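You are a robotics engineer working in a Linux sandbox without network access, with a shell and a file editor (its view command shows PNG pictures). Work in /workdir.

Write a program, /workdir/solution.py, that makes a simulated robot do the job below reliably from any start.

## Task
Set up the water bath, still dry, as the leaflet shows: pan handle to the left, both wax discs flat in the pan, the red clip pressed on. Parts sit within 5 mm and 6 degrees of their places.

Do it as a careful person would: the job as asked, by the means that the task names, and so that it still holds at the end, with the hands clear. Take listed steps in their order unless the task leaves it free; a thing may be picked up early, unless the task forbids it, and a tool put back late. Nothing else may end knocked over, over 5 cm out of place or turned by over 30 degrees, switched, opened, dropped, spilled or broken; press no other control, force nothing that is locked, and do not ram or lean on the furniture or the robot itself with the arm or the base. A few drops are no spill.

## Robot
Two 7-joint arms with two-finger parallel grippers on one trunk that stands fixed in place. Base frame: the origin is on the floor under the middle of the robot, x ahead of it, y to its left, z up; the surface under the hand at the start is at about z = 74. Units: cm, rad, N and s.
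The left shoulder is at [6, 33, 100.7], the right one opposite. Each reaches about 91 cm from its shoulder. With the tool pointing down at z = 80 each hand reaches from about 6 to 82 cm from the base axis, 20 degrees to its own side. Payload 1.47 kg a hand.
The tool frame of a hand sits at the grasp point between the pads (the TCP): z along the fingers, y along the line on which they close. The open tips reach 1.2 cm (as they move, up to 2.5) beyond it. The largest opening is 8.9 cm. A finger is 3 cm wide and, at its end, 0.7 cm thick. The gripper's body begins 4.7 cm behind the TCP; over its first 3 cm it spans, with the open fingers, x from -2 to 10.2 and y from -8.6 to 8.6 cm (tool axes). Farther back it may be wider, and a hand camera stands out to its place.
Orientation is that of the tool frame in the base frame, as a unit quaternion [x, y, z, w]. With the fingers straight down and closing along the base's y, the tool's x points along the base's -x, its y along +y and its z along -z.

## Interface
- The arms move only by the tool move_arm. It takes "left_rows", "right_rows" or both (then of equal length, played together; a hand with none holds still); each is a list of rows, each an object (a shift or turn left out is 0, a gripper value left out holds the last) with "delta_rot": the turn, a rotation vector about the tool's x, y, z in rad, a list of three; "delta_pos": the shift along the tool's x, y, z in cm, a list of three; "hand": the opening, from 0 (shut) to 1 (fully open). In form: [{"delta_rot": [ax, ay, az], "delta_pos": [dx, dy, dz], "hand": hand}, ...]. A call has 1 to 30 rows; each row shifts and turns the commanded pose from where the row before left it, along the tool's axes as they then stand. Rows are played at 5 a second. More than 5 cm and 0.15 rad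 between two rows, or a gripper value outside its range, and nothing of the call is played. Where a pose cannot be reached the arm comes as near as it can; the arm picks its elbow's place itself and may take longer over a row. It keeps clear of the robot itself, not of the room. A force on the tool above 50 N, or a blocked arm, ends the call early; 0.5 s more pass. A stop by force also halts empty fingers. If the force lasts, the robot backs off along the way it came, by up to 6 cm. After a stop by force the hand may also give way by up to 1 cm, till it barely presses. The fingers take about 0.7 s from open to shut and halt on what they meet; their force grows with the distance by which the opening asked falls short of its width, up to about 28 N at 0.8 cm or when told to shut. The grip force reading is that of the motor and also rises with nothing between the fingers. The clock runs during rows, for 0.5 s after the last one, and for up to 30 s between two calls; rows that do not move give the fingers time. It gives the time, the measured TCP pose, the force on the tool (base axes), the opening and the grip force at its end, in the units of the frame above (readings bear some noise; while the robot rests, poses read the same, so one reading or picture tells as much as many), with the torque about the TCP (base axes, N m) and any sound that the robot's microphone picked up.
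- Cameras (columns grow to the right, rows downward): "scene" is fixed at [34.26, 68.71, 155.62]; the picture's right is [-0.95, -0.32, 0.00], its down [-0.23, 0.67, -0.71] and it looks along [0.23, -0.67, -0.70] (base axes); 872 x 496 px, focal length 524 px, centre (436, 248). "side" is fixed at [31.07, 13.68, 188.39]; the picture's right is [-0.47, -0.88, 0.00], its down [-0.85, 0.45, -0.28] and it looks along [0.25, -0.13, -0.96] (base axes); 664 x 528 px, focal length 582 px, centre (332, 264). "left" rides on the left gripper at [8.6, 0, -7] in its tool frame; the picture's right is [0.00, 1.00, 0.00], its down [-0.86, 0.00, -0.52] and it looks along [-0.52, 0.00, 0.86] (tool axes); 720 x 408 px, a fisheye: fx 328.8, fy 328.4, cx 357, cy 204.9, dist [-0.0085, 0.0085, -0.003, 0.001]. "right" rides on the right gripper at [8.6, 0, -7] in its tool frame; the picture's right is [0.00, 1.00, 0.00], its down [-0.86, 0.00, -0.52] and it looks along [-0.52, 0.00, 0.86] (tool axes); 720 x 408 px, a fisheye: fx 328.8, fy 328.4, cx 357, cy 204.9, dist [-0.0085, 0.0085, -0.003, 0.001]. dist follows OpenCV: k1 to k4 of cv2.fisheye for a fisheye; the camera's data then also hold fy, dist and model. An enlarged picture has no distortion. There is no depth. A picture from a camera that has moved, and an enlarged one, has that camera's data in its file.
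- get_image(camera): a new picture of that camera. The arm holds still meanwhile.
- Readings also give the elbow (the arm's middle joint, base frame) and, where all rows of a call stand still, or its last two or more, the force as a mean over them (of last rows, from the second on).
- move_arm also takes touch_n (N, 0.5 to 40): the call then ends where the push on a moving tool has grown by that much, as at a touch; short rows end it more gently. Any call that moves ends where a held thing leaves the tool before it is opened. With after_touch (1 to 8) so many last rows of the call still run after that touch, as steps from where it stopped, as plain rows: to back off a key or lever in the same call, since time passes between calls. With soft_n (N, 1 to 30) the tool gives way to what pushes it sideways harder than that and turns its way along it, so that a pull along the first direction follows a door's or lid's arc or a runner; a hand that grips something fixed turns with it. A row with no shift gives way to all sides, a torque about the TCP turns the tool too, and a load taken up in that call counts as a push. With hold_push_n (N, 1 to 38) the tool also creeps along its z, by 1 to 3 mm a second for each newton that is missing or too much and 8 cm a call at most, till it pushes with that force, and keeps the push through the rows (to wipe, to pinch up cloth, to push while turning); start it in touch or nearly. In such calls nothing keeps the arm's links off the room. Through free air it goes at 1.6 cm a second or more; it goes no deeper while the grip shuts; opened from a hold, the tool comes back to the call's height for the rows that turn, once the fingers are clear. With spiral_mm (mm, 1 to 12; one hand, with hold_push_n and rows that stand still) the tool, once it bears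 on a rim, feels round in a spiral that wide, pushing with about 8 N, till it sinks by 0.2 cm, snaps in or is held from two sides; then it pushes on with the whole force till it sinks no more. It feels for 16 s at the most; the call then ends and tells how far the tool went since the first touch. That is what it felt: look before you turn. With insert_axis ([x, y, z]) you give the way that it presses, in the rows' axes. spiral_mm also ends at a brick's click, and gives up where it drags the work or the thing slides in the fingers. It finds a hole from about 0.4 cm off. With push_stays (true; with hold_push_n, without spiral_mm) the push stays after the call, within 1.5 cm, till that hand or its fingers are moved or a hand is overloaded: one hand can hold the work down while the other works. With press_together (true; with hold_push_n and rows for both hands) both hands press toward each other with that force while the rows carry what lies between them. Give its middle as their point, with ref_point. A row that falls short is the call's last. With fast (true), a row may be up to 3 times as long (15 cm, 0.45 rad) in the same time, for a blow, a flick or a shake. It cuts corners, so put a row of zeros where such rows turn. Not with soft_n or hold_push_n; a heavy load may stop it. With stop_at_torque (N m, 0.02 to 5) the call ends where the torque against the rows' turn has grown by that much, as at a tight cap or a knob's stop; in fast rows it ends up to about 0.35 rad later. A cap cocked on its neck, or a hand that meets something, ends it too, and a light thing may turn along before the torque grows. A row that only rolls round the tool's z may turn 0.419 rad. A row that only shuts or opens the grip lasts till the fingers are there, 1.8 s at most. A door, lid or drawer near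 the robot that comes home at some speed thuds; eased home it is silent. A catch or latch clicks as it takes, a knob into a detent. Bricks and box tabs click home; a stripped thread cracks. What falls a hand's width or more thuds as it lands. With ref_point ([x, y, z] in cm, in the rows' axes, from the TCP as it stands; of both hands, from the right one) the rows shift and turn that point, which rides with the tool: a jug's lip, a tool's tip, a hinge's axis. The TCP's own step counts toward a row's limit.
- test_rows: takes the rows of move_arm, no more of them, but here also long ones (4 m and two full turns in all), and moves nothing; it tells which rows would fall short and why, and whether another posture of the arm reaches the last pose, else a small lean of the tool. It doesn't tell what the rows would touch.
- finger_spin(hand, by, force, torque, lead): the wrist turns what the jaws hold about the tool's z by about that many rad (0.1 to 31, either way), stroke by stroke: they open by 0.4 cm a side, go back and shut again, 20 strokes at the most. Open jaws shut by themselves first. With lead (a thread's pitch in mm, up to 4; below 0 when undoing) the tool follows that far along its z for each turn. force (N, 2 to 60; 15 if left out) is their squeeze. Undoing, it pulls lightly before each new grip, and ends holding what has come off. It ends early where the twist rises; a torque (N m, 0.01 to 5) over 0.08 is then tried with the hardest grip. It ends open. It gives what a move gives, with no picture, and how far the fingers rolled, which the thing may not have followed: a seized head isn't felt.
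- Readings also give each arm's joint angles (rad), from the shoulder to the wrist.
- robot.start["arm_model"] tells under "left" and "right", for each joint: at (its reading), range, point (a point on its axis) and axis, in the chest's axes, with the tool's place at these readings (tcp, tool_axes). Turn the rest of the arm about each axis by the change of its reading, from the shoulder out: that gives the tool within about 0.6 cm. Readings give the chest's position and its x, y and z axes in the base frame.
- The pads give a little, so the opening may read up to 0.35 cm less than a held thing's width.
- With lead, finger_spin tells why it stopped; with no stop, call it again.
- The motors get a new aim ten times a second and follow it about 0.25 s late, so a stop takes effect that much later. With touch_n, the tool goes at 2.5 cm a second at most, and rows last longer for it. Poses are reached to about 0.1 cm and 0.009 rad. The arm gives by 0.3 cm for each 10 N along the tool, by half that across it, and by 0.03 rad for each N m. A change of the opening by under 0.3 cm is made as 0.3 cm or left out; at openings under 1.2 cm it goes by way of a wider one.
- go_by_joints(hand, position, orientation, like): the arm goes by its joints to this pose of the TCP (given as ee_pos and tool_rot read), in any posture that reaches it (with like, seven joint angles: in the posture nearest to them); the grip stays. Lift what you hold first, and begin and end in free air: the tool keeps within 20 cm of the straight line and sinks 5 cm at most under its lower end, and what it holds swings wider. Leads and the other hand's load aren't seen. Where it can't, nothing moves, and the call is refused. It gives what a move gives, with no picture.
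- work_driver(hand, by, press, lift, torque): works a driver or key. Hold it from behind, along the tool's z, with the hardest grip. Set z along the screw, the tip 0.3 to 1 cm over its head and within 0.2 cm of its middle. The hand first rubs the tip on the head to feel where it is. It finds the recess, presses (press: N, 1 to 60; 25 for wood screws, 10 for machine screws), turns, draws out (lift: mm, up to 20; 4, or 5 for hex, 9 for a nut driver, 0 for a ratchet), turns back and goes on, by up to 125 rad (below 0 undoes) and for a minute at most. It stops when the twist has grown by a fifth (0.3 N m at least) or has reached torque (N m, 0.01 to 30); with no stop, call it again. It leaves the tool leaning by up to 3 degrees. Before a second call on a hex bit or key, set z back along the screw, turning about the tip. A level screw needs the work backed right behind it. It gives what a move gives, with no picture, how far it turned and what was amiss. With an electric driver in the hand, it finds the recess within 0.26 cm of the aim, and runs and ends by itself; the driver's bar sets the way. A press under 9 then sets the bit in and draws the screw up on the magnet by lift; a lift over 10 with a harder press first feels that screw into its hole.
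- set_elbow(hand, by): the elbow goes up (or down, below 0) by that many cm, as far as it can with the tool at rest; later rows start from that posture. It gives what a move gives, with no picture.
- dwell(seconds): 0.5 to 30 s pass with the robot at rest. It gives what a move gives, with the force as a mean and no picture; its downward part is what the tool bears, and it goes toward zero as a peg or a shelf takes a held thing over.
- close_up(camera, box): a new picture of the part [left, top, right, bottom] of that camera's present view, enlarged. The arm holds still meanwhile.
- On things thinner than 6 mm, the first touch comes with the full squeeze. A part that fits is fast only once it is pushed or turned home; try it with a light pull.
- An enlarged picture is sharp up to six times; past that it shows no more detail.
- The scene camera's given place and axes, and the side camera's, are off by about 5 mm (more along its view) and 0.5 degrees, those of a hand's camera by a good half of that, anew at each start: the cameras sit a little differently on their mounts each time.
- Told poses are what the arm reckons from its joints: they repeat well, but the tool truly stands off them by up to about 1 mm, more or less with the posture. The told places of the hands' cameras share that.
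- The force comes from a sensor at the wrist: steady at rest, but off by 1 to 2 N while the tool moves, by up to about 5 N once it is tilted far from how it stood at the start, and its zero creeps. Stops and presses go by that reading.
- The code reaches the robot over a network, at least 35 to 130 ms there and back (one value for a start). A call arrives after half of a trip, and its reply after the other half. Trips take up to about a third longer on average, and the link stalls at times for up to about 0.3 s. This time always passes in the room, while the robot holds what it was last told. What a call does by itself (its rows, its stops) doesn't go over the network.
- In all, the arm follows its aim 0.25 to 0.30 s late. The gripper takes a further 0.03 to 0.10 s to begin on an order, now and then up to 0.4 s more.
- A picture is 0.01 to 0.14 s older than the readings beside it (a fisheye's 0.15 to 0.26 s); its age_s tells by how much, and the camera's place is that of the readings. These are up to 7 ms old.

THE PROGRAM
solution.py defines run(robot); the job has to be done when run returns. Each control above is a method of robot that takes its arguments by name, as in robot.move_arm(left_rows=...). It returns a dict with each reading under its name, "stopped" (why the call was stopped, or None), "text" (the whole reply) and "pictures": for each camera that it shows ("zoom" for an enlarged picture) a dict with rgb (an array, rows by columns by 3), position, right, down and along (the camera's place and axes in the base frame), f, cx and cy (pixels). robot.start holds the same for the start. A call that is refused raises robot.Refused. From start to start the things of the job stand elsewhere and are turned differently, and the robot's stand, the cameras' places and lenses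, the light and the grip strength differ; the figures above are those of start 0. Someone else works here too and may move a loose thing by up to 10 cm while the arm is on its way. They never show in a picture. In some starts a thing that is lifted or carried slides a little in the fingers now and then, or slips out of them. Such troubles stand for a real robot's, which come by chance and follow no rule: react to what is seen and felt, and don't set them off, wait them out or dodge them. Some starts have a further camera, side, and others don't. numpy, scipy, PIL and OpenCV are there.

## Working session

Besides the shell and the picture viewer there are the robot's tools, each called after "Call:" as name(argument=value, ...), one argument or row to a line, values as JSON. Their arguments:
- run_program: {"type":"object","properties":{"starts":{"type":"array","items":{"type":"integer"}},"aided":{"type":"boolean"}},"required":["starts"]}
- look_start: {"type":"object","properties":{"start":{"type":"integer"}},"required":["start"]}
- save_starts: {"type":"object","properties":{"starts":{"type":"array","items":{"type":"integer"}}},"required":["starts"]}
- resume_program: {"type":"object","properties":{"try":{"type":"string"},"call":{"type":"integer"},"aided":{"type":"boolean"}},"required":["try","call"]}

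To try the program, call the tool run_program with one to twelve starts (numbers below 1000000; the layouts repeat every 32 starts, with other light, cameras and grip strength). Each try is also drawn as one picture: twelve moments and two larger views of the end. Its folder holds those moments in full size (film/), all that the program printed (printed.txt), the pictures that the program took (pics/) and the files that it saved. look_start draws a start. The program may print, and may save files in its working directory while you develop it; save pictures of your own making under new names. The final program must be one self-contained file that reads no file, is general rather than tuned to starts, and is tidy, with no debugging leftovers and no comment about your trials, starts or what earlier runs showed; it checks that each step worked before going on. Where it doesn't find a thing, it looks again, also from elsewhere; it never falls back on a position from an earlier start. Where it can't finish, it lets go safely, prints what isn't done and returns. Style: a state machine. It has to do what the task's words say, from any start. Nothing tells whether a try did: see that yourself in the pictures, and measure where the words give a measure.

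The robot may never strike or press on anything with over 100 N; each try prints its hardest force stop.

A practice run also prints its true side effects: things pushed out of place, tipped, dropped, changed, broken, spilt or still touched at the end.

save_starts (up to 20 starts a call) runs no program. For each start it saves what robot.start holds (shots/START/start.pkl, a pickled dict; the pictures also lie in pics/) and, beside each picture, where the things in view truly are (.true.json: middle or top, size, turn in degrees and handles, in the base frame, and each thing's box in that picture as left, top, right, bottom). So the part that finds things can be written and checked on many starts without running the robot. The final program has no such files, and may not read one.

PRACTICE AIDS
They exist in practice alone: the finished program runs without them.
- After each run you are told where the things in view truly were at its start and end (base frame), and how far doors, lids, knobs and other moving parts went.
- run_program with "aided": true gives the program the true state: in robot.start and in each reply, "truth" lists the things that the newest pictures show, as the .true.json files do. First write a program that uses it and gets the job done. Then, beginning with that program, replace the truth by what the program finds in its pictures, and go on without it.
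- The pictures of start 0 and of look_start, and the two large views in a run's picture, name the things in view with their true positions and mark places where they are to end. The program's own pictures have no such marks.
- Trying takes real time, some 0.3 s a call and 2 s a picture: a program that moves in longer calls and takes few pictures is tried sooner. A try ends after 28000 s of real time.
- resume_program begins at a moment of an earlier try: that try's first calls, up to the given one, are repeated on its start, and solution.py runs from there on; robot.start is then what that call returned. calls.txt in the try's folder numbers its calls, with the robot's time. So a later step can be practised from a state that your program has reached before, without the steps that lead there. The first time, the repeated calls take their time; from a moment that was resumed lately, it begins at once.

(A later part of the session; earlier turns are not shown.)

```bash
cd /workdir; cat src/80_skills.py
```

```text
# ---------------------------------------------------------------------------------------------
# Skills
# ---------------------------------------------------------------------------------------------

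WORKSPACE = np.array([(36, -62, 72), (100, 62, 88)])
FIRST_STATIONS = [((61, 40, 115), 0, 22), ((61, 13, 115), 0, 22)]
LAST_STATIONS = [((54, 48, 116), -50, 15), ((64, 24, 112), -80, 25), ((57, 9, 114), -20, 30)]
TOP_VIEWS = range(0, 360, 30), (0, 18, 36, 54)
SIDE_VIEWS = range(30, 151, 15), (-36, -24, -12, 0)
GOOD_SCORE, SURE_SCORE = 0.45, 0.7
TOUCH, FIRM_TOUCH, MOST_PUSH = 2.5, 7.0, 45.0


class Lost(Trouble):
    """A thing is not where it was believed to be."""


class Worker:
    """Moves the arms about the scene, looks at it, and keeps what is known of it up to date."""

    def __init__(self, robot):
        self.arms = [Arm(robot, side) for side in ("left", "right")]
        self.scene = Scene()
        self.arm = None
        self.held = None
        self.grip = None

    def arms_for(self, T):
        """The arms, the better one to work at a pose with first; the one at work is favoured."""
        return sorted(self.arms, key=lambda arm: np.linalg.norm(arm.chain.points[0] - T[:3, 3]) - 8 * (arm is self.arm))

    def travel(self, arm, target, gap=None):
        """Take a hand through free air to a pose, with the other hand out of the way."""
        if self.arm not in (None, arm) or (arm.swivel > 1.2 and not self.held):
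            self.park()
        self.arm = arm
        load = [(self.held.shape, inverse(self.grip.tool))] if self.held else []
        self.steer(arm, target, self.scene.things(self.held), gap, load)

    def steer(self, arm, target, things, gap, load=()):
        bodies = [(hand_shape(min(arm.gap, gap or FULL_GAP)), np.eye(4)), *load]
        arm.follow(route(arm, target, bodies, self.scene, things), gap=gap)
        if target is arm.parking and arm.swivel > 0.4:
            arm.go_by_joints(target)
        elif 0.4 < arm.swivel < 1.3 and arm.joints[1] > 0.3:
            arm.raise_elbow()

    def park(self):
        if self.arm:
            self.steer(self.arm, self.arm.parking, self.scene.things(), FULL_GAP)
        self.arm = None

    # Looking

    def stations(self, thorough):
        """Rounds of (arm, tool pose) to look from: over the workspace, over the bath, and from elsewhere."""
        def spread(stations):
            return [(arm, pose((x, y * arm.outward, z), tool_down(yaw * arm.outward * DEG, lean * DEG)))
                    for arm in sorted(self.arms, key=lambda arm: arm is not self.arm)
                    for (x, y, z), yaw, lean in stations]

        yield spread(FIRST_STATIONS), not thorough
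        if self.scene.warmer.pose is not None:
            arm = self.arms_for(self.scene.warmer.pose)[0]
            tools = [camera_over(self.scene.warmer.pose[:3, 3] + shift, tool_down(-30 * DEG * arm.outward, lean * DEG))
                     for shift, lean in (((1, 0, 42), 30), ((-9, 5 * arm.outward, 39), 45))]
            yield [(arm, tool) for tool in tools], True
        yield spread(LAST_STATIONS), True

    def survey(self, thorough):
        """Look over the workspace and find all that is not in its place yet."""
        views = []
        for stations, enough in self.stations(thorough):
            for arm, tool in stations:
                self.travel(arm, tool, FULL_GAP)
                if not arm.calibrated:
                    arm.calibrate()
                    arm.set_gap(FULL_GAP)
                views.append(arm.look())
            if self.find_fixtures(views) and enough and self.find_parts(views):
                return

    def find_fixtures(self, views):
        scene = self.scene
        if scene.warmer.pose is None or scene.warmer.misses:
            fit = search(WARMER_LOOKS, views, [(Evidence(views, *WORKSPACE), np.arange(77, 83.1, 0.8))], [])
            if fit is None:
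                return False
            scene.warmer.pose = levelled(fit.pose, WARMER.centre)
        else:
            self.follow_board(views)
        if scene.leaflet is None:
            behind = apply(scene.warmer.pose, BOARD.outline)[:, 0].max() + 1.5
            evidence = Evidence(views, (behind, *WORKSPACE[0, 1:]), WORKSPACE[1])
            fit = search(LEAFLET_LOOKS, views, [(evidence, [scene.table_level])], [], SLIDING)
            scene.leaflet = (LEAFLET, fit.pose) if fit else (LEAFLET_ROOM, scene.warmer.pose @ LEAFLET_ROOM_PLACE)
        return True

    def follow_board(self, views):
        """If the board has been shifted, take all that stands on it to have gone along."""
        warmer = self.scene.warmer
        fit = warmer.fit([warmer.pose], views, self.scene.things(warmer), SLIDING)
        if fit.score > GOOD_SCORE and separation(fit.pose, warmer.pose)[0] > 0.35:
            change = fit.pose @ inverse(warmer.pose)
            for part in [warmer] + self.scene.parts:
                if part.pose is not None:
                    part.pose = change @ part.pose

    def area_around(self, views, centre, half_width, top):
        """Evidence about a point, and all the heights up to `top` at which a thing may lie."""
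        low = centre * [1, 1, 0] + (-half_width, -half_width, WORKSPACE[0, 2])
        high = centre * [1, 1, 0] + (half_width, half_width, top)
        return Evidence(views, low, high), np.arange(self.scene.table_level, top, 0.65)

    def find_parts(self, views):
        """Search the board and the table, and at any height the bath and where a part last was."""
        scene = self.scene
        loose = {part: part.pose for part in scene.parts if not part.placed}
        for part in loose:
            part.pose = None
        top = max(apply(T, shape.outline)[:, 2].max() for shape, T in scene.things() if shape.radius < 15)
        areas = [(Evidence(views, *WORKSPACE), (scene.board_level, scene.table_level)),
                 self.area_around(views, scene.warmer.pose[:3, 3], 14, top + 1)]
        for part, last in loose.items():
            others = scene.things()
            hints = [scene.warmer.pose @ stand for stand in part.stands if not part.picks]
            hints += [scene.seat(part)] * scene.in_turn(part) * (part.picks > 0) + [last] * (last is not None)
            nearby = [] if last is None else [self.area_around(views, last[:3, 3], 14, scene.board_level + 6)]
            fit = search(part.looks, views, areas + nearby, others, hints=hints, misses=part.misses)
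            if fit:
                part.pose = part.settled(fit, views, others).pose
                if abs(part.pose[2, 3] - scene.board_level) < 0.3:
                    part.pose[2, 3] = scene.board_level
        lower, upper = scene.discs
        if not lower.placed and upper.pose is not None and (
                lower.pose is None or separation(upper.pose, scene.seat(lower))[0] < 2):
            lower.pose, upper.pose = upper.pose, lower.pose
        return all(part.pose is not None for part in loose)

    def inspect(self, part):
        """Measure a part's pose from close by.  If it fits poorly, see whether it lies otherwise."""
        scene, others = self.scene, self.scene.things(part)
        views = self.close_views(part)
        fit = part.settled(part.fit([part.pose], views, others), views, others)
        if fit.score < SURE_SCORE and part.base is not None:
            centre = apply(part.pose, part.shape.centre)
            area = self.area_around(views, centre, 2 * part.shape.radius + 2, centre[2] + 1)
            found = search(part.looks, views, [area], others, sure=1.0)
            starts = [fit.pose @ pose(R=turn(spin * EZ)) for spin in both(7 * DEG)]
            for start in starts + ([found.pose] if found else []):
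                other = part.settled(part.fit([start], views, others), views, others)
                if other.score > fit.score + 0.06:
                    fit = other
        if fit.score < GOOD_SCORE or np.nanmin(fit.scores) < GOOD_SCORE - 0.1:
            part.misses.append(part.pose)
            raise Lost(f"the {part.name} is not where it was")
        part.pose = fit.pose
        lower, upper = scene.discs
        if part is upper and lower.placed:
            starts = [lower.pose] + [shifted(lower.pose, shift) for shift in 0.5 * ring_points(6)]
            fit = lower.fit(starts, views, scene.things(lower), SHIFTING)
            if fit.score > SURE_SCORE and fit.count > 20:
                lower.pose = fit.pose

    def close_views(self, part):
        """Close-ups of a part from two sides, by the first arm that gets there."""
        scene = self.scene
        for arm in self.arms_for(part.pose):
            views = []
            with suppress(NoWay):
                for tool in vantages(arm, part.shape, part.pose, scene.things(part), scene.ground(), TOP_VIEWS, 3):
                    self.travel(arm, tool, FULL_GAP)
                    views.append(arm.look(part.outline(1.2)))
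            if views:
                return views
        raise Trouble(f"no hand can look at the {part.name} from close by")

    def glance(self, part):
        """Follow a part at rest in one more view; returns how far it lay off."""
        view, others = self.arm.look(part.outline(1.2)), self.scene.things(part)
        if len(visible_edges(part.shape, part.pose, view, others)) < 30:
            return 0.0
        fit = part.fit([part.pose], [view], others, SHIFTING if part.placed else SLIDING)
        if fit.score < GOOD_SCORE:
            raise Lost(f"the {part.name} is not where it was")
        moved, part.pose = separation(part.pose, fit.pose)[0], fit.pose
        return moved

    def measure_grip(self):
        """See how the held part sits in the fingers."""
        arm, part, in_tool = self.arm, self.held, inverse(self.grip.tool)
        part.pose = arm.tool @ in_tool
        view = arm.look(part.outline(1.15))
        tool = arm.seen_tool
        axes = np.kron(np.eye(2), tool[:3, :3])
        starts = [tool @ pose(slide * EZ, turn(swing * DEG * EY)) @ in_tool
                  for slide, swing in [(0, swing) for swing in either_way(6, 14, 25)] + [(0.4, 0)]]
        fit = part.fit(starts, [view], self.scene.things(part), axes @ IN_FINGERS @ axes.T)
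        if fit.score < GOOD_SCORE:
            raise Trouble(f"the {part.name} is not seen in the fingers")
        part.pose, self.grip = fit.pose, Grasp(inverse(fit.pose) @ tool, self.grip.width)

    def watch(self):
        """With the other hand's camera, see from the side how the held part stands over its base.
        Only what shows across the lines of sight is trusted."""
        holder, part, scene = self.arm, self.held, self.scene
        watcher = next(arm for arm in self.arms if arm is not holder)
        part.pose = holder.tool @ inverse(self.grip.tool)
        hand, views = [(hand_shape(holder.gap), holder.tool)], []
        points = np.vstack([part.outline(1.4), scene.seat(part)[:3, 3] + 2.5 * ring_points(8) - 3 * EZ])
        tools = vantages(watcher, part.shape, part.pose, scene.things(part) + hand, scene.ground(), SIDE_VIEWS, 5)
        try:
            with suppress(NoWay):
                for tool in tools:
                    self.steer(watcher, tool, scene.things() + hand, FULL_GAP)
                    views.append(watcher.look(points))
        finally:
            if tools:
                self.steer(watcher, watcher.parking, scene.things() + hand, FULL_GAP)
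        fits = {thing: thing.fit([thing.pose], views, scene.things(thing) + hand, hold)
                for thing, hold in ((part, FREE), (part.base, LEVEL))}
        if min(fit.score for fit in fits.values()) < GOOD_SCORE:
            return
        sights = unit([view.eye - scene.seat(part)[:3, 3] for view in views])
        across = len(views) * np.eye(3) - sights.T @ sights
        for thing, fit in fits.items():
            shift = fit.pose[:3, 3] - thing.pose[:3, 3]
            thing.pose = shifted(fit.pose, -np.linalg.solve(np.eye(3) + 20 * across, shift))
        self.grip = Grasp(inverse(part.pose) @ holder.tool, self.grip.width)

    # Handling

    def feel_towards(self, target, way, slow=0.8):
        """Move to a pose, slowly over the last stretch along `way`.  Returns whether a touch ended it."""
        stopped = None
        if (target[:3, 3] - self.arm.aim[:3, 3]) @ unit(way) > slow:
            stopped = self.arm.move([shifted(target, -slow * unit(way))], step=0.4, touch_n=TOUCH)
        return bool(stopped or self.arm.move([target], step=0.12, touch_n=TOUCH))

    def approach(self, part, hold, gap):
        """Bring a hand to its standoff.  Returns whether the part still lies as planned."""
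        self.travel(hold.arm, shifted(hold.tool, hold.standoff), gap)
        return self.glance(part) < 0.5

    def grasp(self, part, hold):
        """From the standoff, close the fingers on a part."""
        arm, tool = hold.arm, part.pose @ hold.grasp.tool
        self.arm.follow([shifted(tool, hold.standoff)])
        if self.feel_towards(tool, -hold.standoff) and separation(arm.tool, tool)[0] > 0.3:
            arm.move([shifted(tool, hold.standoff)])
            raise Lost(f"the fingers met something on their way to the {part.name}")
        if not arm.squeeze(hold.grasp.width) or abs(arm.gap - hold.grasp.width) > 0.45:
            arm.set_gap(hold.gap)
            arm.move([shifted(tool, hold.standoff)])
            raise Lost(f"the fingers missed the {part.name}")
        self.held, self.grip = part, hold.grasp

    def lift(self, shift):
        start = self.arm.aim
        self.arm.follow([shifted(start, up * EZ) for up in (0.2, 0.6)] + [shifted(start, shift)], step=1.2)

    def lower(self, hold, beyond):
        """Lower the held part till it touches, or is so far `beyond` the place of a hold.  Where
        it catches on the way, try next where the way in is then most likely to be; where it has
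        begun to go in, push more firmly."""
        arm, part, axes = self.arm, self.held, hold.place[:3, :2]
        doubt, steps = np.array(part.doubt), np.linspace(-3, 3, 61)
        grid = np.stack(np.meshgrid(steps, steps, indexing="ij"), axis=-1)
        offsets, belief = grid * doubt, np.exp(-0.5 * np.sum(grid ** 2, axis=-1))
        reach = np.hypot(0.7 * np.array(part.play), 0.025) / (doubt * (steps[1] - steps[0]))
        rim = -np.inf
        for _ in range(int(5 * np.prod(doubt / part.play)) + 1):
            chance = ndimage.gaussian_filter(belief, reach, mode="constant")
            goal = shifted(hold.tool, axes @ offsets[np.unravel_index(chance.argmax(), chance.shape)])
            over, under = shifted(goal, (arm.aim[2, 3] - goal[2, 3]) * EZ), shifted(goal, -beyond * EZ)
            stopped = arm.move([over, under], step=0.13, touch_n=TOUCH)
            rim = max(rim, arm.tool[2, 3])
            if stopped and goal[2, 3] + part.guided < arm.tool[2, 3] < rim - 0.12:
                stopped = arm.move([under], step=0.13, touch_n=FIRM_TOUCH)
            miss = arm.tool[:3, 3] - hold.tool[:3, 3]
            if stopped and not arm.squeeze(self.grip.width):
                raise Trouble(f"the {part.name} slipped out")
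            if not stopped or miss[2] < part.guided:
                return
            belief *= 1 - 0.85 * np.exp(-0.5 * np.sum(((offsets - miss @ axes) / part.play) ** 2, axis=-1))
            arm.move([shifted(arm.aim, (rim + 0.35 - arm.aim[2, 3]) * EZ)])
        self.lift(1.5 * EZ)
        raise Trouble(f"the {part.name} catches on its way down")

    def release(self, hold):
        """Open the fingers and draw them back."""
        arm, part = self.arm, self.held
        part.pose, self.held = arm.tool @ inverse(self.grip.tool), None
        arm.set_gap(hold.gap)
        self.arm.follow([shifted(arm.aim, hold.standoff)], step=1.0)

    def touch(self, hold):
        """Set the shut fingertips on a part.  Returns whether they met it."""
        self.travel(hold.arm, shifted(hold.tool, hold.standoff), 0)
        self.arm.follow([hold.tool], step=0.5)
        return self.feel_towards(shifted(hold.tool, -1.5 * EZ), -EZ, 1.8)

    def leave(self, hold):
        """Draw the shut fingertips back from a touch."""
        self.arm.move([shifted(self.arm.aim, 0.8 * EZ)], step=0.4)
        self.arm.rest()
        self.arm.follow([shifted(hold.tool, hold.standoff)], step=1.0)

    def slide(self, hold, shift, push):
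        """Set the shut fingertips on a part and draw it along.  Returns whether they met it."""
        met = self.touch(hold)
        if met:
            self.arm.move([self.arm.aim] * 4 + [shifted(self.arm.aim, shift)], step=0.4, hold_push_n=push)
        return met

    def shove(self, move):
        """Set the shut fingertips down beside a part and push it along.  Returns by what shift."""
        hold, arm = move.pick, move.pick.arm
        shift = (move.put.place - hold.place)[:3, 3]
        self.travel(arm, shifted(hold.tool, hold.standoff), 0)
        if not self.feel_towards(hold.tool, -hold.standoff):
            arm.move([shifted(move.put.tool, 0.4 * unit(shift))], step=0.4, touch_n=FIRM_TOUCH)
        arm.move([shifted(arm.aim, -0.4 * unit(shift))])
        done = unit(shift) * max((arm.tool - hold.tool)[:3, 3] @ unit(shift), 0)
        arm.follow([shifted(arm.aim, move.put.standoff if np.any(done) else hold.standoff)], step=1.0)
        return done

    def push_home(self):
        """From a touch, bear down harder and harder till something snaps.  The arm's give to the
        sides is made up for, as it would tip the work.  Returns whether it snapped."""
        arm = self.arm
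        touch, unloaded, zero, arm.heard = arm.tool, arm.aim, arm.push, ""
        while "snap" not in arm.heard and arm.push - zero < MOST_PUSH and touch[2, 3] - arm.tool[2, 3] < 1.5:
            step = 0.8 * np.concatenate([touch[:3, 3] - arm.tool[:3, 3], rotvec(touch[:3, :3] @ arm.tool[:3, :3].T)])
            step[2] = -0.25
            if arm.move([nudged(arm.aim, step, arm.aim[:3, 3])]):
                break
        arm.move([unloaded], step=0.4)
        return "snap" in arm.heard

    def withdraw(self, things):
        """Rise from whatever the hand has come to, as far as there is room between some things.
        An empty hand may also draw back along its fingers."""
        arm = self.arm
        hand, arm.aim = hand_shape(arm.gap), arm.tool
        ways = [EZ] if self.held else [EZ, -arm.aim[:3, 2]]
        least, path = min(LEAST_ROOM, clearance(hand, arm.aim, things, 1) - 0.1), [arm.aim]
        while len(path) <= 10 and path[-1][2, 3] < self.scene.board_level + 24:
            steps = [shifted(path[-1], way) for way in ways]
            rooms = np.where(arm.chain.solve(steps)[1], [clearance(hand, T, things, 1) for T in steps], -np.inf)
            if rooms.max() < least:
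                break
            path.append(steps[rooms.argmax()])
        arm.move(path, step=1.1)

    def set_down(self, place=None):
        """Put the held part on the board, at best at a given place."""
        planner = Planner(self.scene, [self.arm], self.held, [self.grip])
        stances = (self.held.looks.stances[0], (self.arm.tool @ inverse(self.grip.tool))[:3, :3])
        spots = (self.held.alike(T) for stance in stances for places in planner.free_spots(stance) for T in places)
        for places in itertools.chain([] if place is None else [[place]], spots):
            raised = [shifted(T, up * EZ) for T in places for up in (0, 0.3, 0.7, 1.5, 3)]
            hold = planner.sites(raised, planner.now, LIFT)[0].hold(0)
            if hold:
                with suppress(NoWay):
                    self.travel(self.arm, shifted(hold.tool, LIFT * EZ))
                    self.feel_towards(shifted(hold.tool, -3.5 * EZ), -EZ, 4.5)
                    self.release(hold)
                    return
        self.let_go()

    def free_hand(self):
        """Get the hand that was at work empty and clear."""
        arm, part = self.arm, self.held
        if arm is None:
            return
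        if part:
            part.pose = arm.tool @ inverse(self.grip.tool)
            if not arm.squeeze(self.grip.width):
                self.held = None
                self.scene.let_fall(part)
            elif part.placed:
                self.feel_towards(shifted(arm.aim, -1.5 * EZ), -EZ, 1.5)
                arm.set_gap(self.grip.width + 0.7)
                self.held = part = None
        self.withdraw(self.scene.things(part))
        if self.held:
            self.set_down()

    def let_go(self):
        """Lower what the hand holds till it touches, and open."""
        arm = self.arm
        self.feel_towards(shifted(arm.aim, (self.scene.table_level - arm.aim[2, 3]) * EZ), -EZ)
        arm.set_gap(self.grip.width + 1.0)
        self.held.pose, self.held = arm.tool @ inverse(self.grip.tool), None
        self.withdraw(self.scene.things())
```

```bash
cd /workdir; cat src/00_head.py src/50_arm.py src/70_planner.py
```

```text
"""Set up the water bath as its leaflet shows it.

The parts are found by fitting edge models to close-ups of the hand cameras.  Grasps and
places are chosen against a collision and reach model, and a state machine puts the parts
on in the leaflet's order, checking each one.  Units: cm, N, rad.
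"""
import heapq
import itertools
from contextlib import suppress
from dataclasses import dataclass, field, replace
from enum import Enum, auto
from functools import cached_property, lru_cache

import cv2
import numpy as np
from scipy import ndimage
from scipy.spatial import ConvexHull
from scipy.spatial.transform import Rotation


# ---------------------------------------------------------------------------------------------
# Arms
# ---------------------------------------------------------------------------------------------

MOUNT_SHIFTS = list(itertools.product((-0.5, 0, 0.5), (-0.5, 0, 0.5), (-0.9, 0, 0.9)))
FINGER_BLUR = (0.3, 0.2, 0.1, 0.05, 0.03, 0.02, 0.015)


class Trouble(Exception):
    """A step did not go as planned."""


def tool_down(yaw, lean=0.0):
    """Fingers down and the camera on the side `yaw`, then leant so that they point that way."""
    return turn(yaw * EZ) @ turn(-lean * EY) @ np.diag([1.0, -1, -1])


def camera_over(eye, R):
    """The tool pose with the axes R whose camera is at a point."""
    return pose(eye - R @ CAMERA_MOUNT[:3, 3], R)


class Chain:
    """An arm's joints, to tell beforehand what it can reach.  All works on stacks of poses."""

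    SPARE, LEAST_ELBOW_BEND, MOST_FOREARM_ROLL, LEAST_WRIST_BEND = 0.22, 0.78, 2.0, 0.25

    def __init__(self, model, chest, tool):
        self.rest, self.tool = np.array(model["at"]), tool
        self.points = apply(chest, model["point"])
        self.axes = unit(model["axis"]) @ chest[:3, :3].T
        self.low, self.high = np.transpose(np.add(model["range"], [self.SPARE, -self.SPARE]))
        self.low[3:6] = self.LEAST_ELBOW_BEND, -self.MOST_FOREARM_ROLL, self.LEAST_WRIST_BEND
        self.high[4] = self.MOST_FOREARM_ROLL

    def forward(self, joints):
        """Tool poses, and the joints' axes and points."""
        R, p = np.tile(np.eye(3), (len(joints), 1, 1)), np.zeros((len(joints), 3))
        axes, points = [], []
        for axis, point, angle in zip(self.axes, self.points, (joints - self.rest).T):
            axes.append(R @ axis)
            points.append(R @ point + p)
            R = R @ turn(np.outer(angle, axis))
            p = points[-1] - R @ point
        moved = np.tile(np.eye(4), (len(joints), 1, 1))
        moved[:, :3, :3], moved[:, :3, 3] = R, p
        return moved @ self.tool, np.stack(axes, axis=1), np.stack(points, axis=1)

    def solve(self, targets, seed=None, slack=0.2):
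        """Joint angles for tool poses, and which of the poses are in easy reach."""
        targets = np.asarray(targets)
        joints = self._guess(targets) if seed is None else np.array(seed, float)
        for _ in range(18):
            tools, axes, points = self.forward(joints)
            twist = rotvec(targets[:, :3, :3] @ tools[:, :3, :3].transpose(0, 2, 1))
            miss = np.hstack([targets[:, :3, 3] - tools[:, :3, 3], 25 * twist])
            rates = np.concatenate([np.cross(axes, tools[:, None, :3, 3] - points), 25 * axes], 2)
            ease = -joints * [0, 0, 0.3, 0, 0.05, 0, 0]
            rest = miss - np.einsum("nj,njk->nk", ease, rates)
            pull = np.linalg.solve(rates.transpose(0, 2, 1) @ rates + np.eye(6), rest[..., None])
            step = ease + (rates @ pull)[..., 0]
            joints += step / np.maximum(1, np.abs(step).max(axis=1, keepdims=True) / 0.5)
            joints[:, :6] = np.clip(joints[:, :6], self.low[:6], self.high[:6])
        if seed is None:
            joints[:, 6] = wrap(joints[:, 6])
        return joints, (np.linalg.norm(miss, axis=1) < slack) & (np.abs(joints[:, 6]) < self.high[6] + slack / 10)

    def _guess(self, targets):
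        wrist = targets[:, :3, 3] - 25 * targets[:, :3, 2] - self.points[0]
        joints = np.tile([0, 0.2, 0, 1.8, 0, 1.2, 0], (len(targets), 1)).astype(float)
        joints[:, 0] = np.arctan2(wrist[:, 1], wrist[:, 0]) * self.axes[0, 2]
        tools, axes, _ = self.forward(joints)
        twist = rotvec(targets[:, :3, :3] @ tools[:, :3, :3].transpose(0, 2, 1))
        joints[:, 6] = np.sum(twist * axes[:, 6], axis=1)
        return joints

    def strain(self, joints):
        """A cost for postures near the limits of reach, or with the upper arm leaning back."""
        excess = [0.05 - joints[:, 1], 1.15 - joints[:, 3], np.abs(joints[:, 4]) - 0.9,
                  0.6 - joints[:, 5], np.abs(joints[:, 6]) - 2.3]
        return np.array([2, 3, 0.5, 2, 2]) @ np.maximum(excess, 0)


class Arm:
    """One arm with its readings and its camera."""

    def __init__(self, robot, side):
        self.robot, self.side, self.reading = robot, side, robot.start
        chest = pose(robot.start["chest position"], np.transpose(robot.start["chest axes"]))
        self.chain = Chain(robot.start["arm_model"][side], chest, self.tool)
        self.outward = np.sign(self.chain.points[0, 1])
        self.aim = self.seen_tool = self.tool
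        self.lens = robot.start["pictures"][side]
        self.camera_error, self.calibrated = np.eye(4), False
        self.heard = ""
        self.parking = pose((56, 50 * self.outward, 111), tool_down(0))

    def read(self, name):
        return np.array(self.reading[f"{self.side}_{name}"], float)

    @property
    def tool(self):
        return pose(self.read("ee_pos"), Rotation.from_quat(self.read("tool_rot")).as_matrix())

    @property
    def gap(self):
        return float(self.read("finger_gap"))

    @property
    def joints(self):
        return self.read("joint angles")

    @property
    def push(self):
        """The force with which the tool bears down."""
        return self.read("contact_force")[2]

    def rows_to(self, targets, step, turn_step):
        """Rows that lead the commanded pose through the targets, with the pose after each."""
        rows, poses, last = [], [], self.aim
        for target in targets:
            distance, angle = separation(last, target)
            count, first = int(max(distance / step, angle / turn_step)) + 1, last
            for k in range(1, count + 1):
                poses.append(blend(first, target, k / count))
                change, last = inverse(last) @ poses[-1], poses[-1]
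                rows.append({"delta_pos": change[:3, 3].tolist(),
                             "delta_rot": rotvec(change[:3, :3]).tolist()})
        return rows, poses

    def play(self, rows, **options):
        self.reading = self.robot.move_arm(**{self.side + "_rows": rows}, **options)
        self.heard += str(self.reading.get("heard") or "")
        return self.reading["stopped"]

    def move(self, targets, step=3.5, turn_step=0.13, gap=None, **options):
        """Go through the target poses; the fingers narrow to `gap` first, or widen to it last.
        Returns why the arm stopped early, or None."""
        rows, poses = self.rows_to(targets, step, turn_step)
        if gap is not None:
            rows[0 if gap < self.gap else -1]["hand"] = float(np.clip(gap / FULL_GAP, 0, 1))
        for first in range(0, len(rows), 30):
            stopped = self.play(rows[first:first + 30], **options)
            self.aim = self.tool if stopped else poses[first:first + 30][-1]
            if stopped:
                return stopped
        return None

    def follow(self, path, **options):
        """Go through poses in free air, and make sure of having arrived."""
        stopped = self.move(path, **options)
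        if stopped:
            raise Trouble(f"the {self.side} arm {stopped}")
        miss = separation(self.tool, path[-1])[0]
        if miss > 0.25:
            self.aim = self.tool
        if miss > 1.0:
            raise Trouble(f"the {self.side} arm fell short")

    def set_gap(self, gap):
        self.play([{"hand": float(np.clip(gap / FULL_GAP, 0, 1))}])

    def squeeze(self, width):
        """Shut the fingers firmly on a thing of some width.  Returns whether anything holds them apart."""
        asked = max(width - 1.0, 0.0)
        self.set_gap(asked)
        return self.gap - asked > min(0.3, width / 2)

    def rest(self, seconds=0.5):
        """Stand still, and go on from where the tool has truly come to."""
        self.reading = self.robot.dwell(seconds=seconds)
        self.aim = self.tool

    @property
    def swivel(self):
        """How far the elbow has wandered from standing upright."""
        return abs(self.joints[2])

    def raise_elbow(self):
        self.reading = self.robot.set_elbow(hand=self.side, by=15)
        self.aim = self.tool

    def go_by_joints(self, target):
        joints = self.chain.solve([target])[0][0]
        self.reading = self.robot.go_by_joints(
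            hand=self.side, position=target[:3, 3].tolist(),
            orientation=Rotation.from_matrix(target[:3, :3]).as_quat().tolist(),
            like=joints.tolist())
        self.aim = target

    def look(self, points=None):
        """A close-up of some points of the base frame, or of the middle of the camera's view."""
        self.rest()
        size = np.array(self.lens["rgb"].shape[1::-1])
        middle, half = size / 2, size[1] / 2
        if points is not None:
            local = apply(inverse(self.tool @ CAMERA_MOUNT), points)
            spread = self.lens["f"] * angle_between(local, EZ)[:, None] * unit(local[:, :2])
            pixels = np.clip(spread + [self.lens["cx"], self.lens["cy"]], 0, size)
            half = np.clip(np.ptp(pixels, axis=0).max() / 2 + 10, 40, half)
            middle = np.clip((pixels.min(axis=0) + pixels.max(axis=0)) / 2, half, size - half)
        corners = np.concatenate([middle - half, middle + half])
        picture = self.robot.close_up(camera=self.side, box=[int(c) for c in corners])["pictures"]["zoom"]
        axes = np.transpose([picture[name] for name in ("right", "down", "along")])
        told = pose(picture["position"], Rotation.from_matrix(axes).as_matrix())
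        self.seen_tool = told @ inverse(CAMERA_MOUNT)
        return View(picture, told @ self.camera_error, [(fingers_shape(self.gap), self.seen_tool)])

    def calibrate(self):
        """Find how the camera truly sits on its mount from where it sees the fingers."""
        errors = []
        for gap in (6.5, 3.0):
            self.set_gap(gap)
            view = self.look(apply(self.tool, box_corners(both(1.6), both(gap / 2 + 1.6), (-2.5, finger_reach(gap)))))
            fingers, tool = view.covers.pop()
            starts = [shifted(tool, view.camera[:3, :3] @ shift) for shift in MOUNT_SHIFTS]
            fit = max((fit_shape(fingers, start, [view], blur=FINGER_BLUR, hold=ON_MOUNT) for start in starts),
                      key=lambda fit: fit.score)
            if fit.score > 0.5:
                errors.append(inverse(view.camera) @ tool @ inverse(fit.pose) @ view.camera)
        self.calibrated = len(errors) == 2 and separation(*errors)[0] < 0.12
        if errors:
            self.camera_error = self.camera_error @ blend(errors[0], errors[-1], 0.5)



# ---------------------------------------------------------------------------------------------
# Planning
# ---------------------------------------------------------------------------------------------

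LEAST_ROOM, TRAVEL_ROOM, STANDOFF_ROOM = 0.15, 1.5, 2.0
TRAVEL_HEIGHT, LIFT = 4.0, 4.5
HEADROOM = Shape([Tube(0, 0.2, 1, 16)])


@dataclass
class Hold:
    """A hand on a part that lies at `place`.  Opened to `gap`, the hand comes and goes along
    the shift `standoff`."""
    arm: Arm
    grasp: Grasp
    place: np.ndarray
    gap: float
    standoff: np.ndarray
    cost: float

    @property
    def tool(self):
        return self.place @ self.grasp.tool


def reach_costs(arm, tools, rise):
    """The strain of taking each tool pose and of rising from it; infinite out of reach."""
    costs = np.full(len(tools), np.inf)
    slant = angle_between(tools[:, :3, 2], -EZ)
    index = np.flatnonzero(slant < 80 * DEG)
    if len(index):
        low, low_reached = arm.chain.solve(tools[index])
        high, high_reached = arm.chain.solve(tools[index] + pose(rise * EZ) - np.eye(4), low)
        strain = np.maximum(arm.chain.strain(low), arm.chain.strain(high)) + 0.8 * slant[index] ** 3
        costs[index] = np.where(low_reached & high_reached, strain, np.inf)
    return costs


class Site:
    """The ways for an arm to hold a part at one of some poses, of which lower ones are better.
    With a `hover`, the part is put there from that high above; with none, it is taken away."""

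    def __init__(self, arm, shape, grasps, places, things, ground, hover=None):
        self.arm, self.shape, self.grasps, self.places = arm, shape, grasps, np.array(places)
        self.things, self.ground, self.hover = things, ground, hover
        self.openings = (0.7, 1.6) if hover else (1.6, 0.8)
        self._costs, self._holds = {}, {}

    def bar(self, indices):
        self._costs.update((index, np.array([np.inf])) for index in indices)

    def least_costs(self, indices):
        """Lower bounds for the costs of some grasps."""
        fresh = [index for index in indices if index not in self._costs]
        if fresh:
            tools = self.places @ np.array([self.grasps[index].tool for index in fresh])[:, None]
            costs = reach_costs(self.arm, tools.reshape(-1, 4, 4), self.hover or LIFT)
            heights = self.places[:, 2, 3] - self.places[:, 2, 3].min()
            self._costs.update(zip(fresh, costs.reshape(len(fresh), -1) + heights))
        return np.array([self._costs[index].min() for index in indices])

    def hold(self, index):
        """The best hold with one of the grasps, or None."""
        if index not in self._holds:
            self.least_costs([index])
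            best, costs = None, self._costs[index]
            for k in np.argsort(costs):
                if costs[k] >= (best.cost - 0.3 if best else np.inf):
                    break
                hold = self._try(self.grasps[index], self.places[k], costs[k])
                if hold and (best is None or hold.cost < best.cost):
                    best = hold
            self._holds[index], self._costs[index] = best, np.array([best.cost if best else np.inf])
        return self._holds[index]

    def _try(self, grasp, place, cost):
        tool, shut = place @ grasp.tool, hand_shape(grasp.width)
        if clearance(shut, tool, self.ground, 1) < 0.1 or any(
                clearance(shut, shifted(tool, up * EZ), self.things, 1) < LEAST_ROOM
                for up in np.arange(0, self.hover or 1, 1.5)):
            return None
        sunk = 0.0 if self.hover else clearance(self.shape, place, self.things, 0)
        ways = [-tool[:3, 2], unit(EZ - tool[2, 1] * tool[:3, 1])]
        if sunk < -0.3 and tilt(place) < 15 * DEG:
            ways = [place[:3, 2]]
        elif angle_between(*ways) < 5 * DEG:
            ways.pop()
        best = None
        for extra, way in itertools.product(self.openings, ways):
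            gap = min(grasp.width + extra, FULL_GAP)
            room, length = self._way_out(hand_shape(gap), tool, way, place, sunk)
            total = cost + 3 * max(0.4 * self.openings[0] - room, 0) + 0.2 * (extra > self.openings[0])
            if room >= LEAST_ROOM and (best is None or total < best.cost) \
                    and self.arm.chain.solve([shifted(tool, length * way)])[1][0]:
                best = Hold(self.arm, grasp, place, gap, length * way, total)
            if best and room >= 0.4 * extra:
                break
        return best

    def _way_out(self, hand, tool, way, place, sunk):
        """The least room of the open hand along a way, and how far it must go to be clear.  A part
        that is taken along may be as much `sunk` into its stand as it is at first."""
        things, least = self.things + [(self.shape, place)], np.inf
        for length in (0, 1, 2, 3, 4.5, 6, 7.5, 9, 10.5, 12, 14, 16, 18):
            room = clearance(hand, shifted(tool, length * way), things, STANDOFF_ROOM)
            least, clear = min(least, room), room >= STANDOFF_ROOM
            if length and not self.hover and least >= LEAST_ROOM:
                carried = clearance(self.shape, shifted(place, length * way), self.things, TRAVEL_ROOM)
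                if carried < sunk - 0.2:
                    break
                clear = clear and carried >= TRAVEL_ROOM and length * way[2] > TRAVEL_HEIGHT + 0.2
            if clear or least < LEAST_ROOM:
                return least, length
        return 0.0, 0.0


def best_move(sources, targets, limit=np.inf):
    """The cheapest pair of holds, with one arm and one grasp, from some sites to others."""
    options = []
    for source, target in zip(sources, targets):
        indices = np.arange(len(source.grasps))
        bounds = source.least_costs(indices) + [grasp.cost for grasp in source.grasps]
        indices = indices[np.isfinite(bounds)]
        options += [(bound, index, source, target)
                    for index, bound in zip(indices, bounds[indices] + target.least_costs(indices))]
    best = None
    for bound, index, source, target in sorted(options, key=lambda option: option[0]):
        if bound >= limit:
            break
        pick = source.hold(index)
        put = pick and target.hold(index)
        if put and pick.grasp.cost + pick.cost + put.cost < limit:
            best = Move(pick, put)
            limit = best.cost - 0.2
    return best


@dataclass
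class Move:
    pick: Hold
    put: Hold

    @property
    def cost(self):
        return self.pick.grasp.cost + self.pick.cost + self.put.cost


class Planner:
    """Chooses how a part gets to its seat: at once, or by way of a free spot on the board."""

    def __init__(self, scene, arms, part, grasps=None):
        self.scene, self.arms, self.part, self.grasps = scene, arms, part, grasps or part.grasps
        self.now, self.then = scene.things(part), scene.things_at_turn(part)
        self.sources = self.sites([part.pose], self.now)
        self.seats = self.seat_sites(part.alike(scene.seat(part)))

    def seat_sites(self, seats):
        sites = self.sites([shifted(T, fall * EZ) for T in seats for fall in self.part.falls],
                           self.then, self.part.hover)
        for site in sites:
            site.bar([index for index, grasp in enumerate(self.grasps) if not grasp.seats])
        return sites

    def sites(self, places, things, hover=None):
        return [Site(arm, self.part.shape, self.grasps, places, things, self.scene.ground(), hover)
                for arm in self.arms]

    def direct(self, limit=np.inf):
        """The move to the seat, once it is the part's turn."""
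        return best_move(self.sites([self.part.pose], self.then), self.seats, limit)

    def hold_in_place(self):
        """A hold on the part that leaves it where it is, or None."""
        sites = self.sites([self.part.pose], self.now, 1.0)
        move = best_move(sites, sites)
        return move and move.pick

    def free_spots(self, stance):
        """Groups of poses on the board in which the part would lie clear of all else, best first."""
        shape, warmer = self.part.shape, self.scene.warmer.pose
        spots = []
        for x, y in itertools.product(range(-32, 33, 4), range(-13, 12, 4)):
            places, rooms = [], []
            for yaw in yaws(8):
                R = turn(yaw * EZ) @ stance
                T = pose((x, y, 0) - R @ shape.centre * [1, 1, 0] - (shape.outline @ R[2]).min() * EZ, R)
                if np.all(BOARD.solids[0].distance(apply(T, shape.outline) * [1, 1, 0] - EZ) < 0):
                    places.append(warmer @ T)
                    rooms.append(clearance(shape, places[-1], self.now + self.then, 7))
            places = [T for T, room in zip(places, rooms) if room > 1.5]
            if places:
                way = separation(places[0], self.part.pose)[0]
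                spots.append((0.05 * way + 0.06 * abs(x) - np.sum(rooms) / 8, places))
        return [places for _, places in sorted(spots, key=lambda spot: spot[0])]

    def by_spot(self, limit, stance=None, targets=None):
        """A move to a spot from which the seat, or other targets, can be reached, for less than
        `limit` in all."""
        stance = self.part.looks.stances[0] if stance is None else stance
        best = None
        for tried, places in enumerate(self.free_spots(stance)[:20]):
            for place in places:
                first = best_move(self.sources, self.sites(self.part.alike(place), self.now, LIFT), limit)
                second = first and best_move(self.sites([place], self.then), targets or self.seats, limit - first.cost)
                if second:
                    best, limit = first, first.cost + second.cost
            if best and tried >= 1:
                break
        return best

    def detour(self):
        """A move to a spot from which the part can go on, with the part as nearly righted as can be."""
        stances = [self.part.looks.stances[0]]
        if angle_between(self.part.pose[2, :3], stances[0][2]) > 20 * DEG:
            stances += [*self.part.halfway, self.part.pose[:3, :3]]
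        better = []
        for stance in stances:
            move = self.by_spot(np.inf, stance, better and self.sites(better, self.now, LIFT))
            if move:
                return move
            better += [T for places in self.free_spots(stance)[:4] for T in places]
        return None

    def slides(self, way):
        """The shifts along a level way over which the part can slide without meeting a thing or falling."""
        part, under = self.part, self.now + self.scene.ground()
        least = min(clearance(part.shape, shifted(part.pose, 0.5 * EZ), self.now, 1), 0.3) - 0.1

        def free(shift):
            below = [part.foot + shift - 0.5 * EZ]
            return (clearance(part.shape, shifted(part.pose, shift + 0.5 * EZ), self.now, 1) >= least
                    and any(shape.gap_to(apply(inverse(T), below), 1) <= 0.3 for shape, T in under))

        return list(itertools.takewhile(free, np.outer(np.arange(0.7, 13, 0.7), way)))

    def tips_behind(self, way):
        """Grasps that put the shut fingertips just behind the part, for a push along `way`."""
        part, tips = self.part, []
        for point, tip in itertools.product((part.foot, part.top - 1.2 * EZ), LOOSE_TOUCHES):
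            tool, room = shifted(tip.tool, point), -1.0
            while room < 0.2:
                tool = shifted(tool, (room - 0.3) * way)
                room = max(clearance(hand_shape(0.7), tool, [(part.shape, part.pose)], 1), -0.3)
            tips.append(Grasp(inverse(part.pose) @ tool, 0, tip.cost + tool[2, 3] - tip.tool[2, 3] - part.foot[2]))
        return tips

    def tips_on_top(self, _way):
        """Grasps that put the shut fingertips just over the part."""
        part = self.part
        return [Grasp(inverse(part.pose) @ shifted(tip.tool, part.top), 0, tip.cost) for tip in LOOSE_TOUCHES]

    def shove(self, tips):
        """The fingertips at the part, before and after they slide it to more room; or None."""
        part = self.part

        def worth(shift):
            return clearance(HEADROOM, pose(part.top + shift), self.now, 9) - 0.15 * np.linalg.norm(shift)

        bests = [max(shifts, key=worth) for shifts in map(self.slides, ring_points(12)) if shifts]
        for shift in sorted(bests, key=worth, reverse=True):
            if worth(shift) < worth(np.zeros(3)) + 0.2:
                break
            planner = Planner(self.scene, self.arms, part, tips(unit(shift)))
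            move = best_move(*[planner.sites([shifted(part.pose, share * shift)], self.now, 1.0) for share in (0, 1)])
            if move and all(clearance(hand_shape(0), shifted(move.pick.tool, share * shift), self.now, 1) > LEAST_ROOM
                            for share in np.linspace(0, 1, 8)):
                return move
        return None


class NoWay(Trouble):
    """A hand cannot be taken to where it is wanted."""


def route(arm, target, bodies, scene, things):
    """Tool poses that lead to a target.  The straight way is raised and drawn towards the shoulder,
    as far as reach and the things in the way ask; if that won't do, the tool is also leant.
    `bodies` are the (shape, pose) pairs that ride with the tool."""
    first, last = arm.chain.solve([arm.aim, target])[0]
    first[6] = arm.joints[6] + wrap(first[6] - arm.joints[6])
    count = int(max(separation(arm.aim, target)[0] / 3, np.abs(last - first).max() / 0.13)) + 2
    line = arm.chain.forward(np.linspace(first, last, count))[0]
    line[:, :3, 3] = np.linspace(arm.aim[:3, 3], target[:3, 3], count)
    line[0], line[-1] = arm.aim, target
    inward = unit((arm.chain.points[0] - line[count // 2, :3, 3]) * [1, 1, 0])
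    grid = np.tile(line[:, None, None], (1, 16, 5, 1, 1))
    grid[..., :3, 3] += 1.5 * np.arange(16)[:, None, None] * EZ + 2.5 * np.arange(5)[:, None] * inward
    seeds = np.tile(np.linspace(first, last, count)[:, None, None], (1, 16, 5, 1))
    reached = np.zeros(grid.shape[:3], bool)
    reached[[0, -1], 0, 0] = True
    for _ in range(6):
        reached[~reached] = arm.chain.solve(grid[~reached], seeds[~reached])[1]
        path = shortest_path(grid, reached, bodies, things, scene.board_level + TRAVEL_HEIGHT)
        if path or reached.all():
            break
        grid[~reached, :3, :3] = turn(5 * DEG * np.cross(EZ, inward)) @ grid[~reached, :3, :3]
    if not path:
        raise NoWay(f"the {arm.side} hand finds no free way")
    return path


def shortest_path(grid, reached, bodies, things, floor):
    """The poses from the first to the last of a grid's lowest line, or None.  Where there is
    little room, or under the `floor`, the path only goes straight up or down."""
    start, goal = (0, 0, 0), (len(grid) - 1, 0, 0)

    @lru_cache(maxsize=None)
    def room(node):
        return min(clearance(shape, grid[node] @ T, things, TRAVEL_ROOM) for shape, T in bodies)

    def roomy(node):
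        lowest = min(apply(grid[node] @ T, shape.outline)[:, 2].min() for shape, T in bodies)
        return lowest > floor and room(node) >= TRAVEL_ROOM

    def length(a, b):
        return np.linalg.norm(np.subtract(a, b) * [3, 1.5, 3.5])

    queue, done = [(0.0, 0.0, [start])], set()
    while queue:
        _, cost, path = heapq.heappop(queue)
        node = path[-1]
        sideways = len(path) > 1 and node[::2] != path[-2][::2]
        if node in done or (sideways and not roomy(node)) \
                or room(node) < min(LEAST_ROOM, room(start) - 0.1, room(goal) - 0.1):
            continue
        if node == goal:
            return [grid[step] for step in path[1:]]
        done.add(node)
        steps = itertools.product((0, 1), (-1, 0, 1), (-1, 0, 1)) if roomy(node) else ((0, -1, 0), (0, 1, 0))
        for step in steps:
            ahead = tuple(int(k) for k in np.add(node, step))
            if min(ahead) >= 0 and np.all(np.less(ahead, reached.shape)) and reached[ahead] and ahead not in done:
                further = cost + length(node, ahead)
                heapq.heappush(queue, (further + 1.2 * length(ahead, goal), further, path + [ahead]))
    return None


def vantages(arm, shape, T, things, ground, attitudes, room):
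    """Two tool poses, with some `room` about the hand, from which its camera sees much of a
    thing from different sides; or none.  `attitudes` are the outward yaws and the leans to try."""
    centre, tools, costs = apply(T, shape.centre), [], []
    for further, yaw, lean in itertools.product((0, 6, 14), *attitudes):
        R = tool_down(yaw * arm.outward * DEG, lean * DEG)
        eye = centre - (15 + 1.3 * shape.radius + further) * R @ CAMERA_MOUNT[:3, 2]
        tools.append(camera_over(eye, R))
        costs.append(0.06 * further)
    tools = np.array(tools)
    costs += reach_costs(arm, tools, 1.5)
    eyes, joints = (tools @ CAMERA_MOUNT)[:, :3, 3], arm.chain.solve(tools)[0]
    for k in np.flatnonzero(np.isfinite(costs)):
        if clearance(hand_shape(FULL_GAP), tools[k], things + ground + [(shape, T)], room) < room:
            costs[k] = np.inf
        else:
            edges = apply(T, shape.edges[facing_edges(shape, apply(inverse(T), eyes[k])), :3])
            costs[k] += 5 * np.mean(~in_sight(edges, eyes[k], things + [(fingers_shape(FULL_GAP), tools[k])]))
    apart = angle_between(eyes[:, None] - centre, eyes[None] - centre)
    pairs = ((costs + 0.15 * np.linalg.norm(joints - arm.joints, axis=1))[:, None] + costs[None]
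             + 0.15 * np.linalg.norm(joints[:, None] - joints[None], axis=2)
             + 6 * np.maximum(40 * DEG - apart, 0))
    return [tools[k] for k in np.unravel_index(pairs.argmin(), pairs.shape) if np.isfinite(pairs.min())]
```

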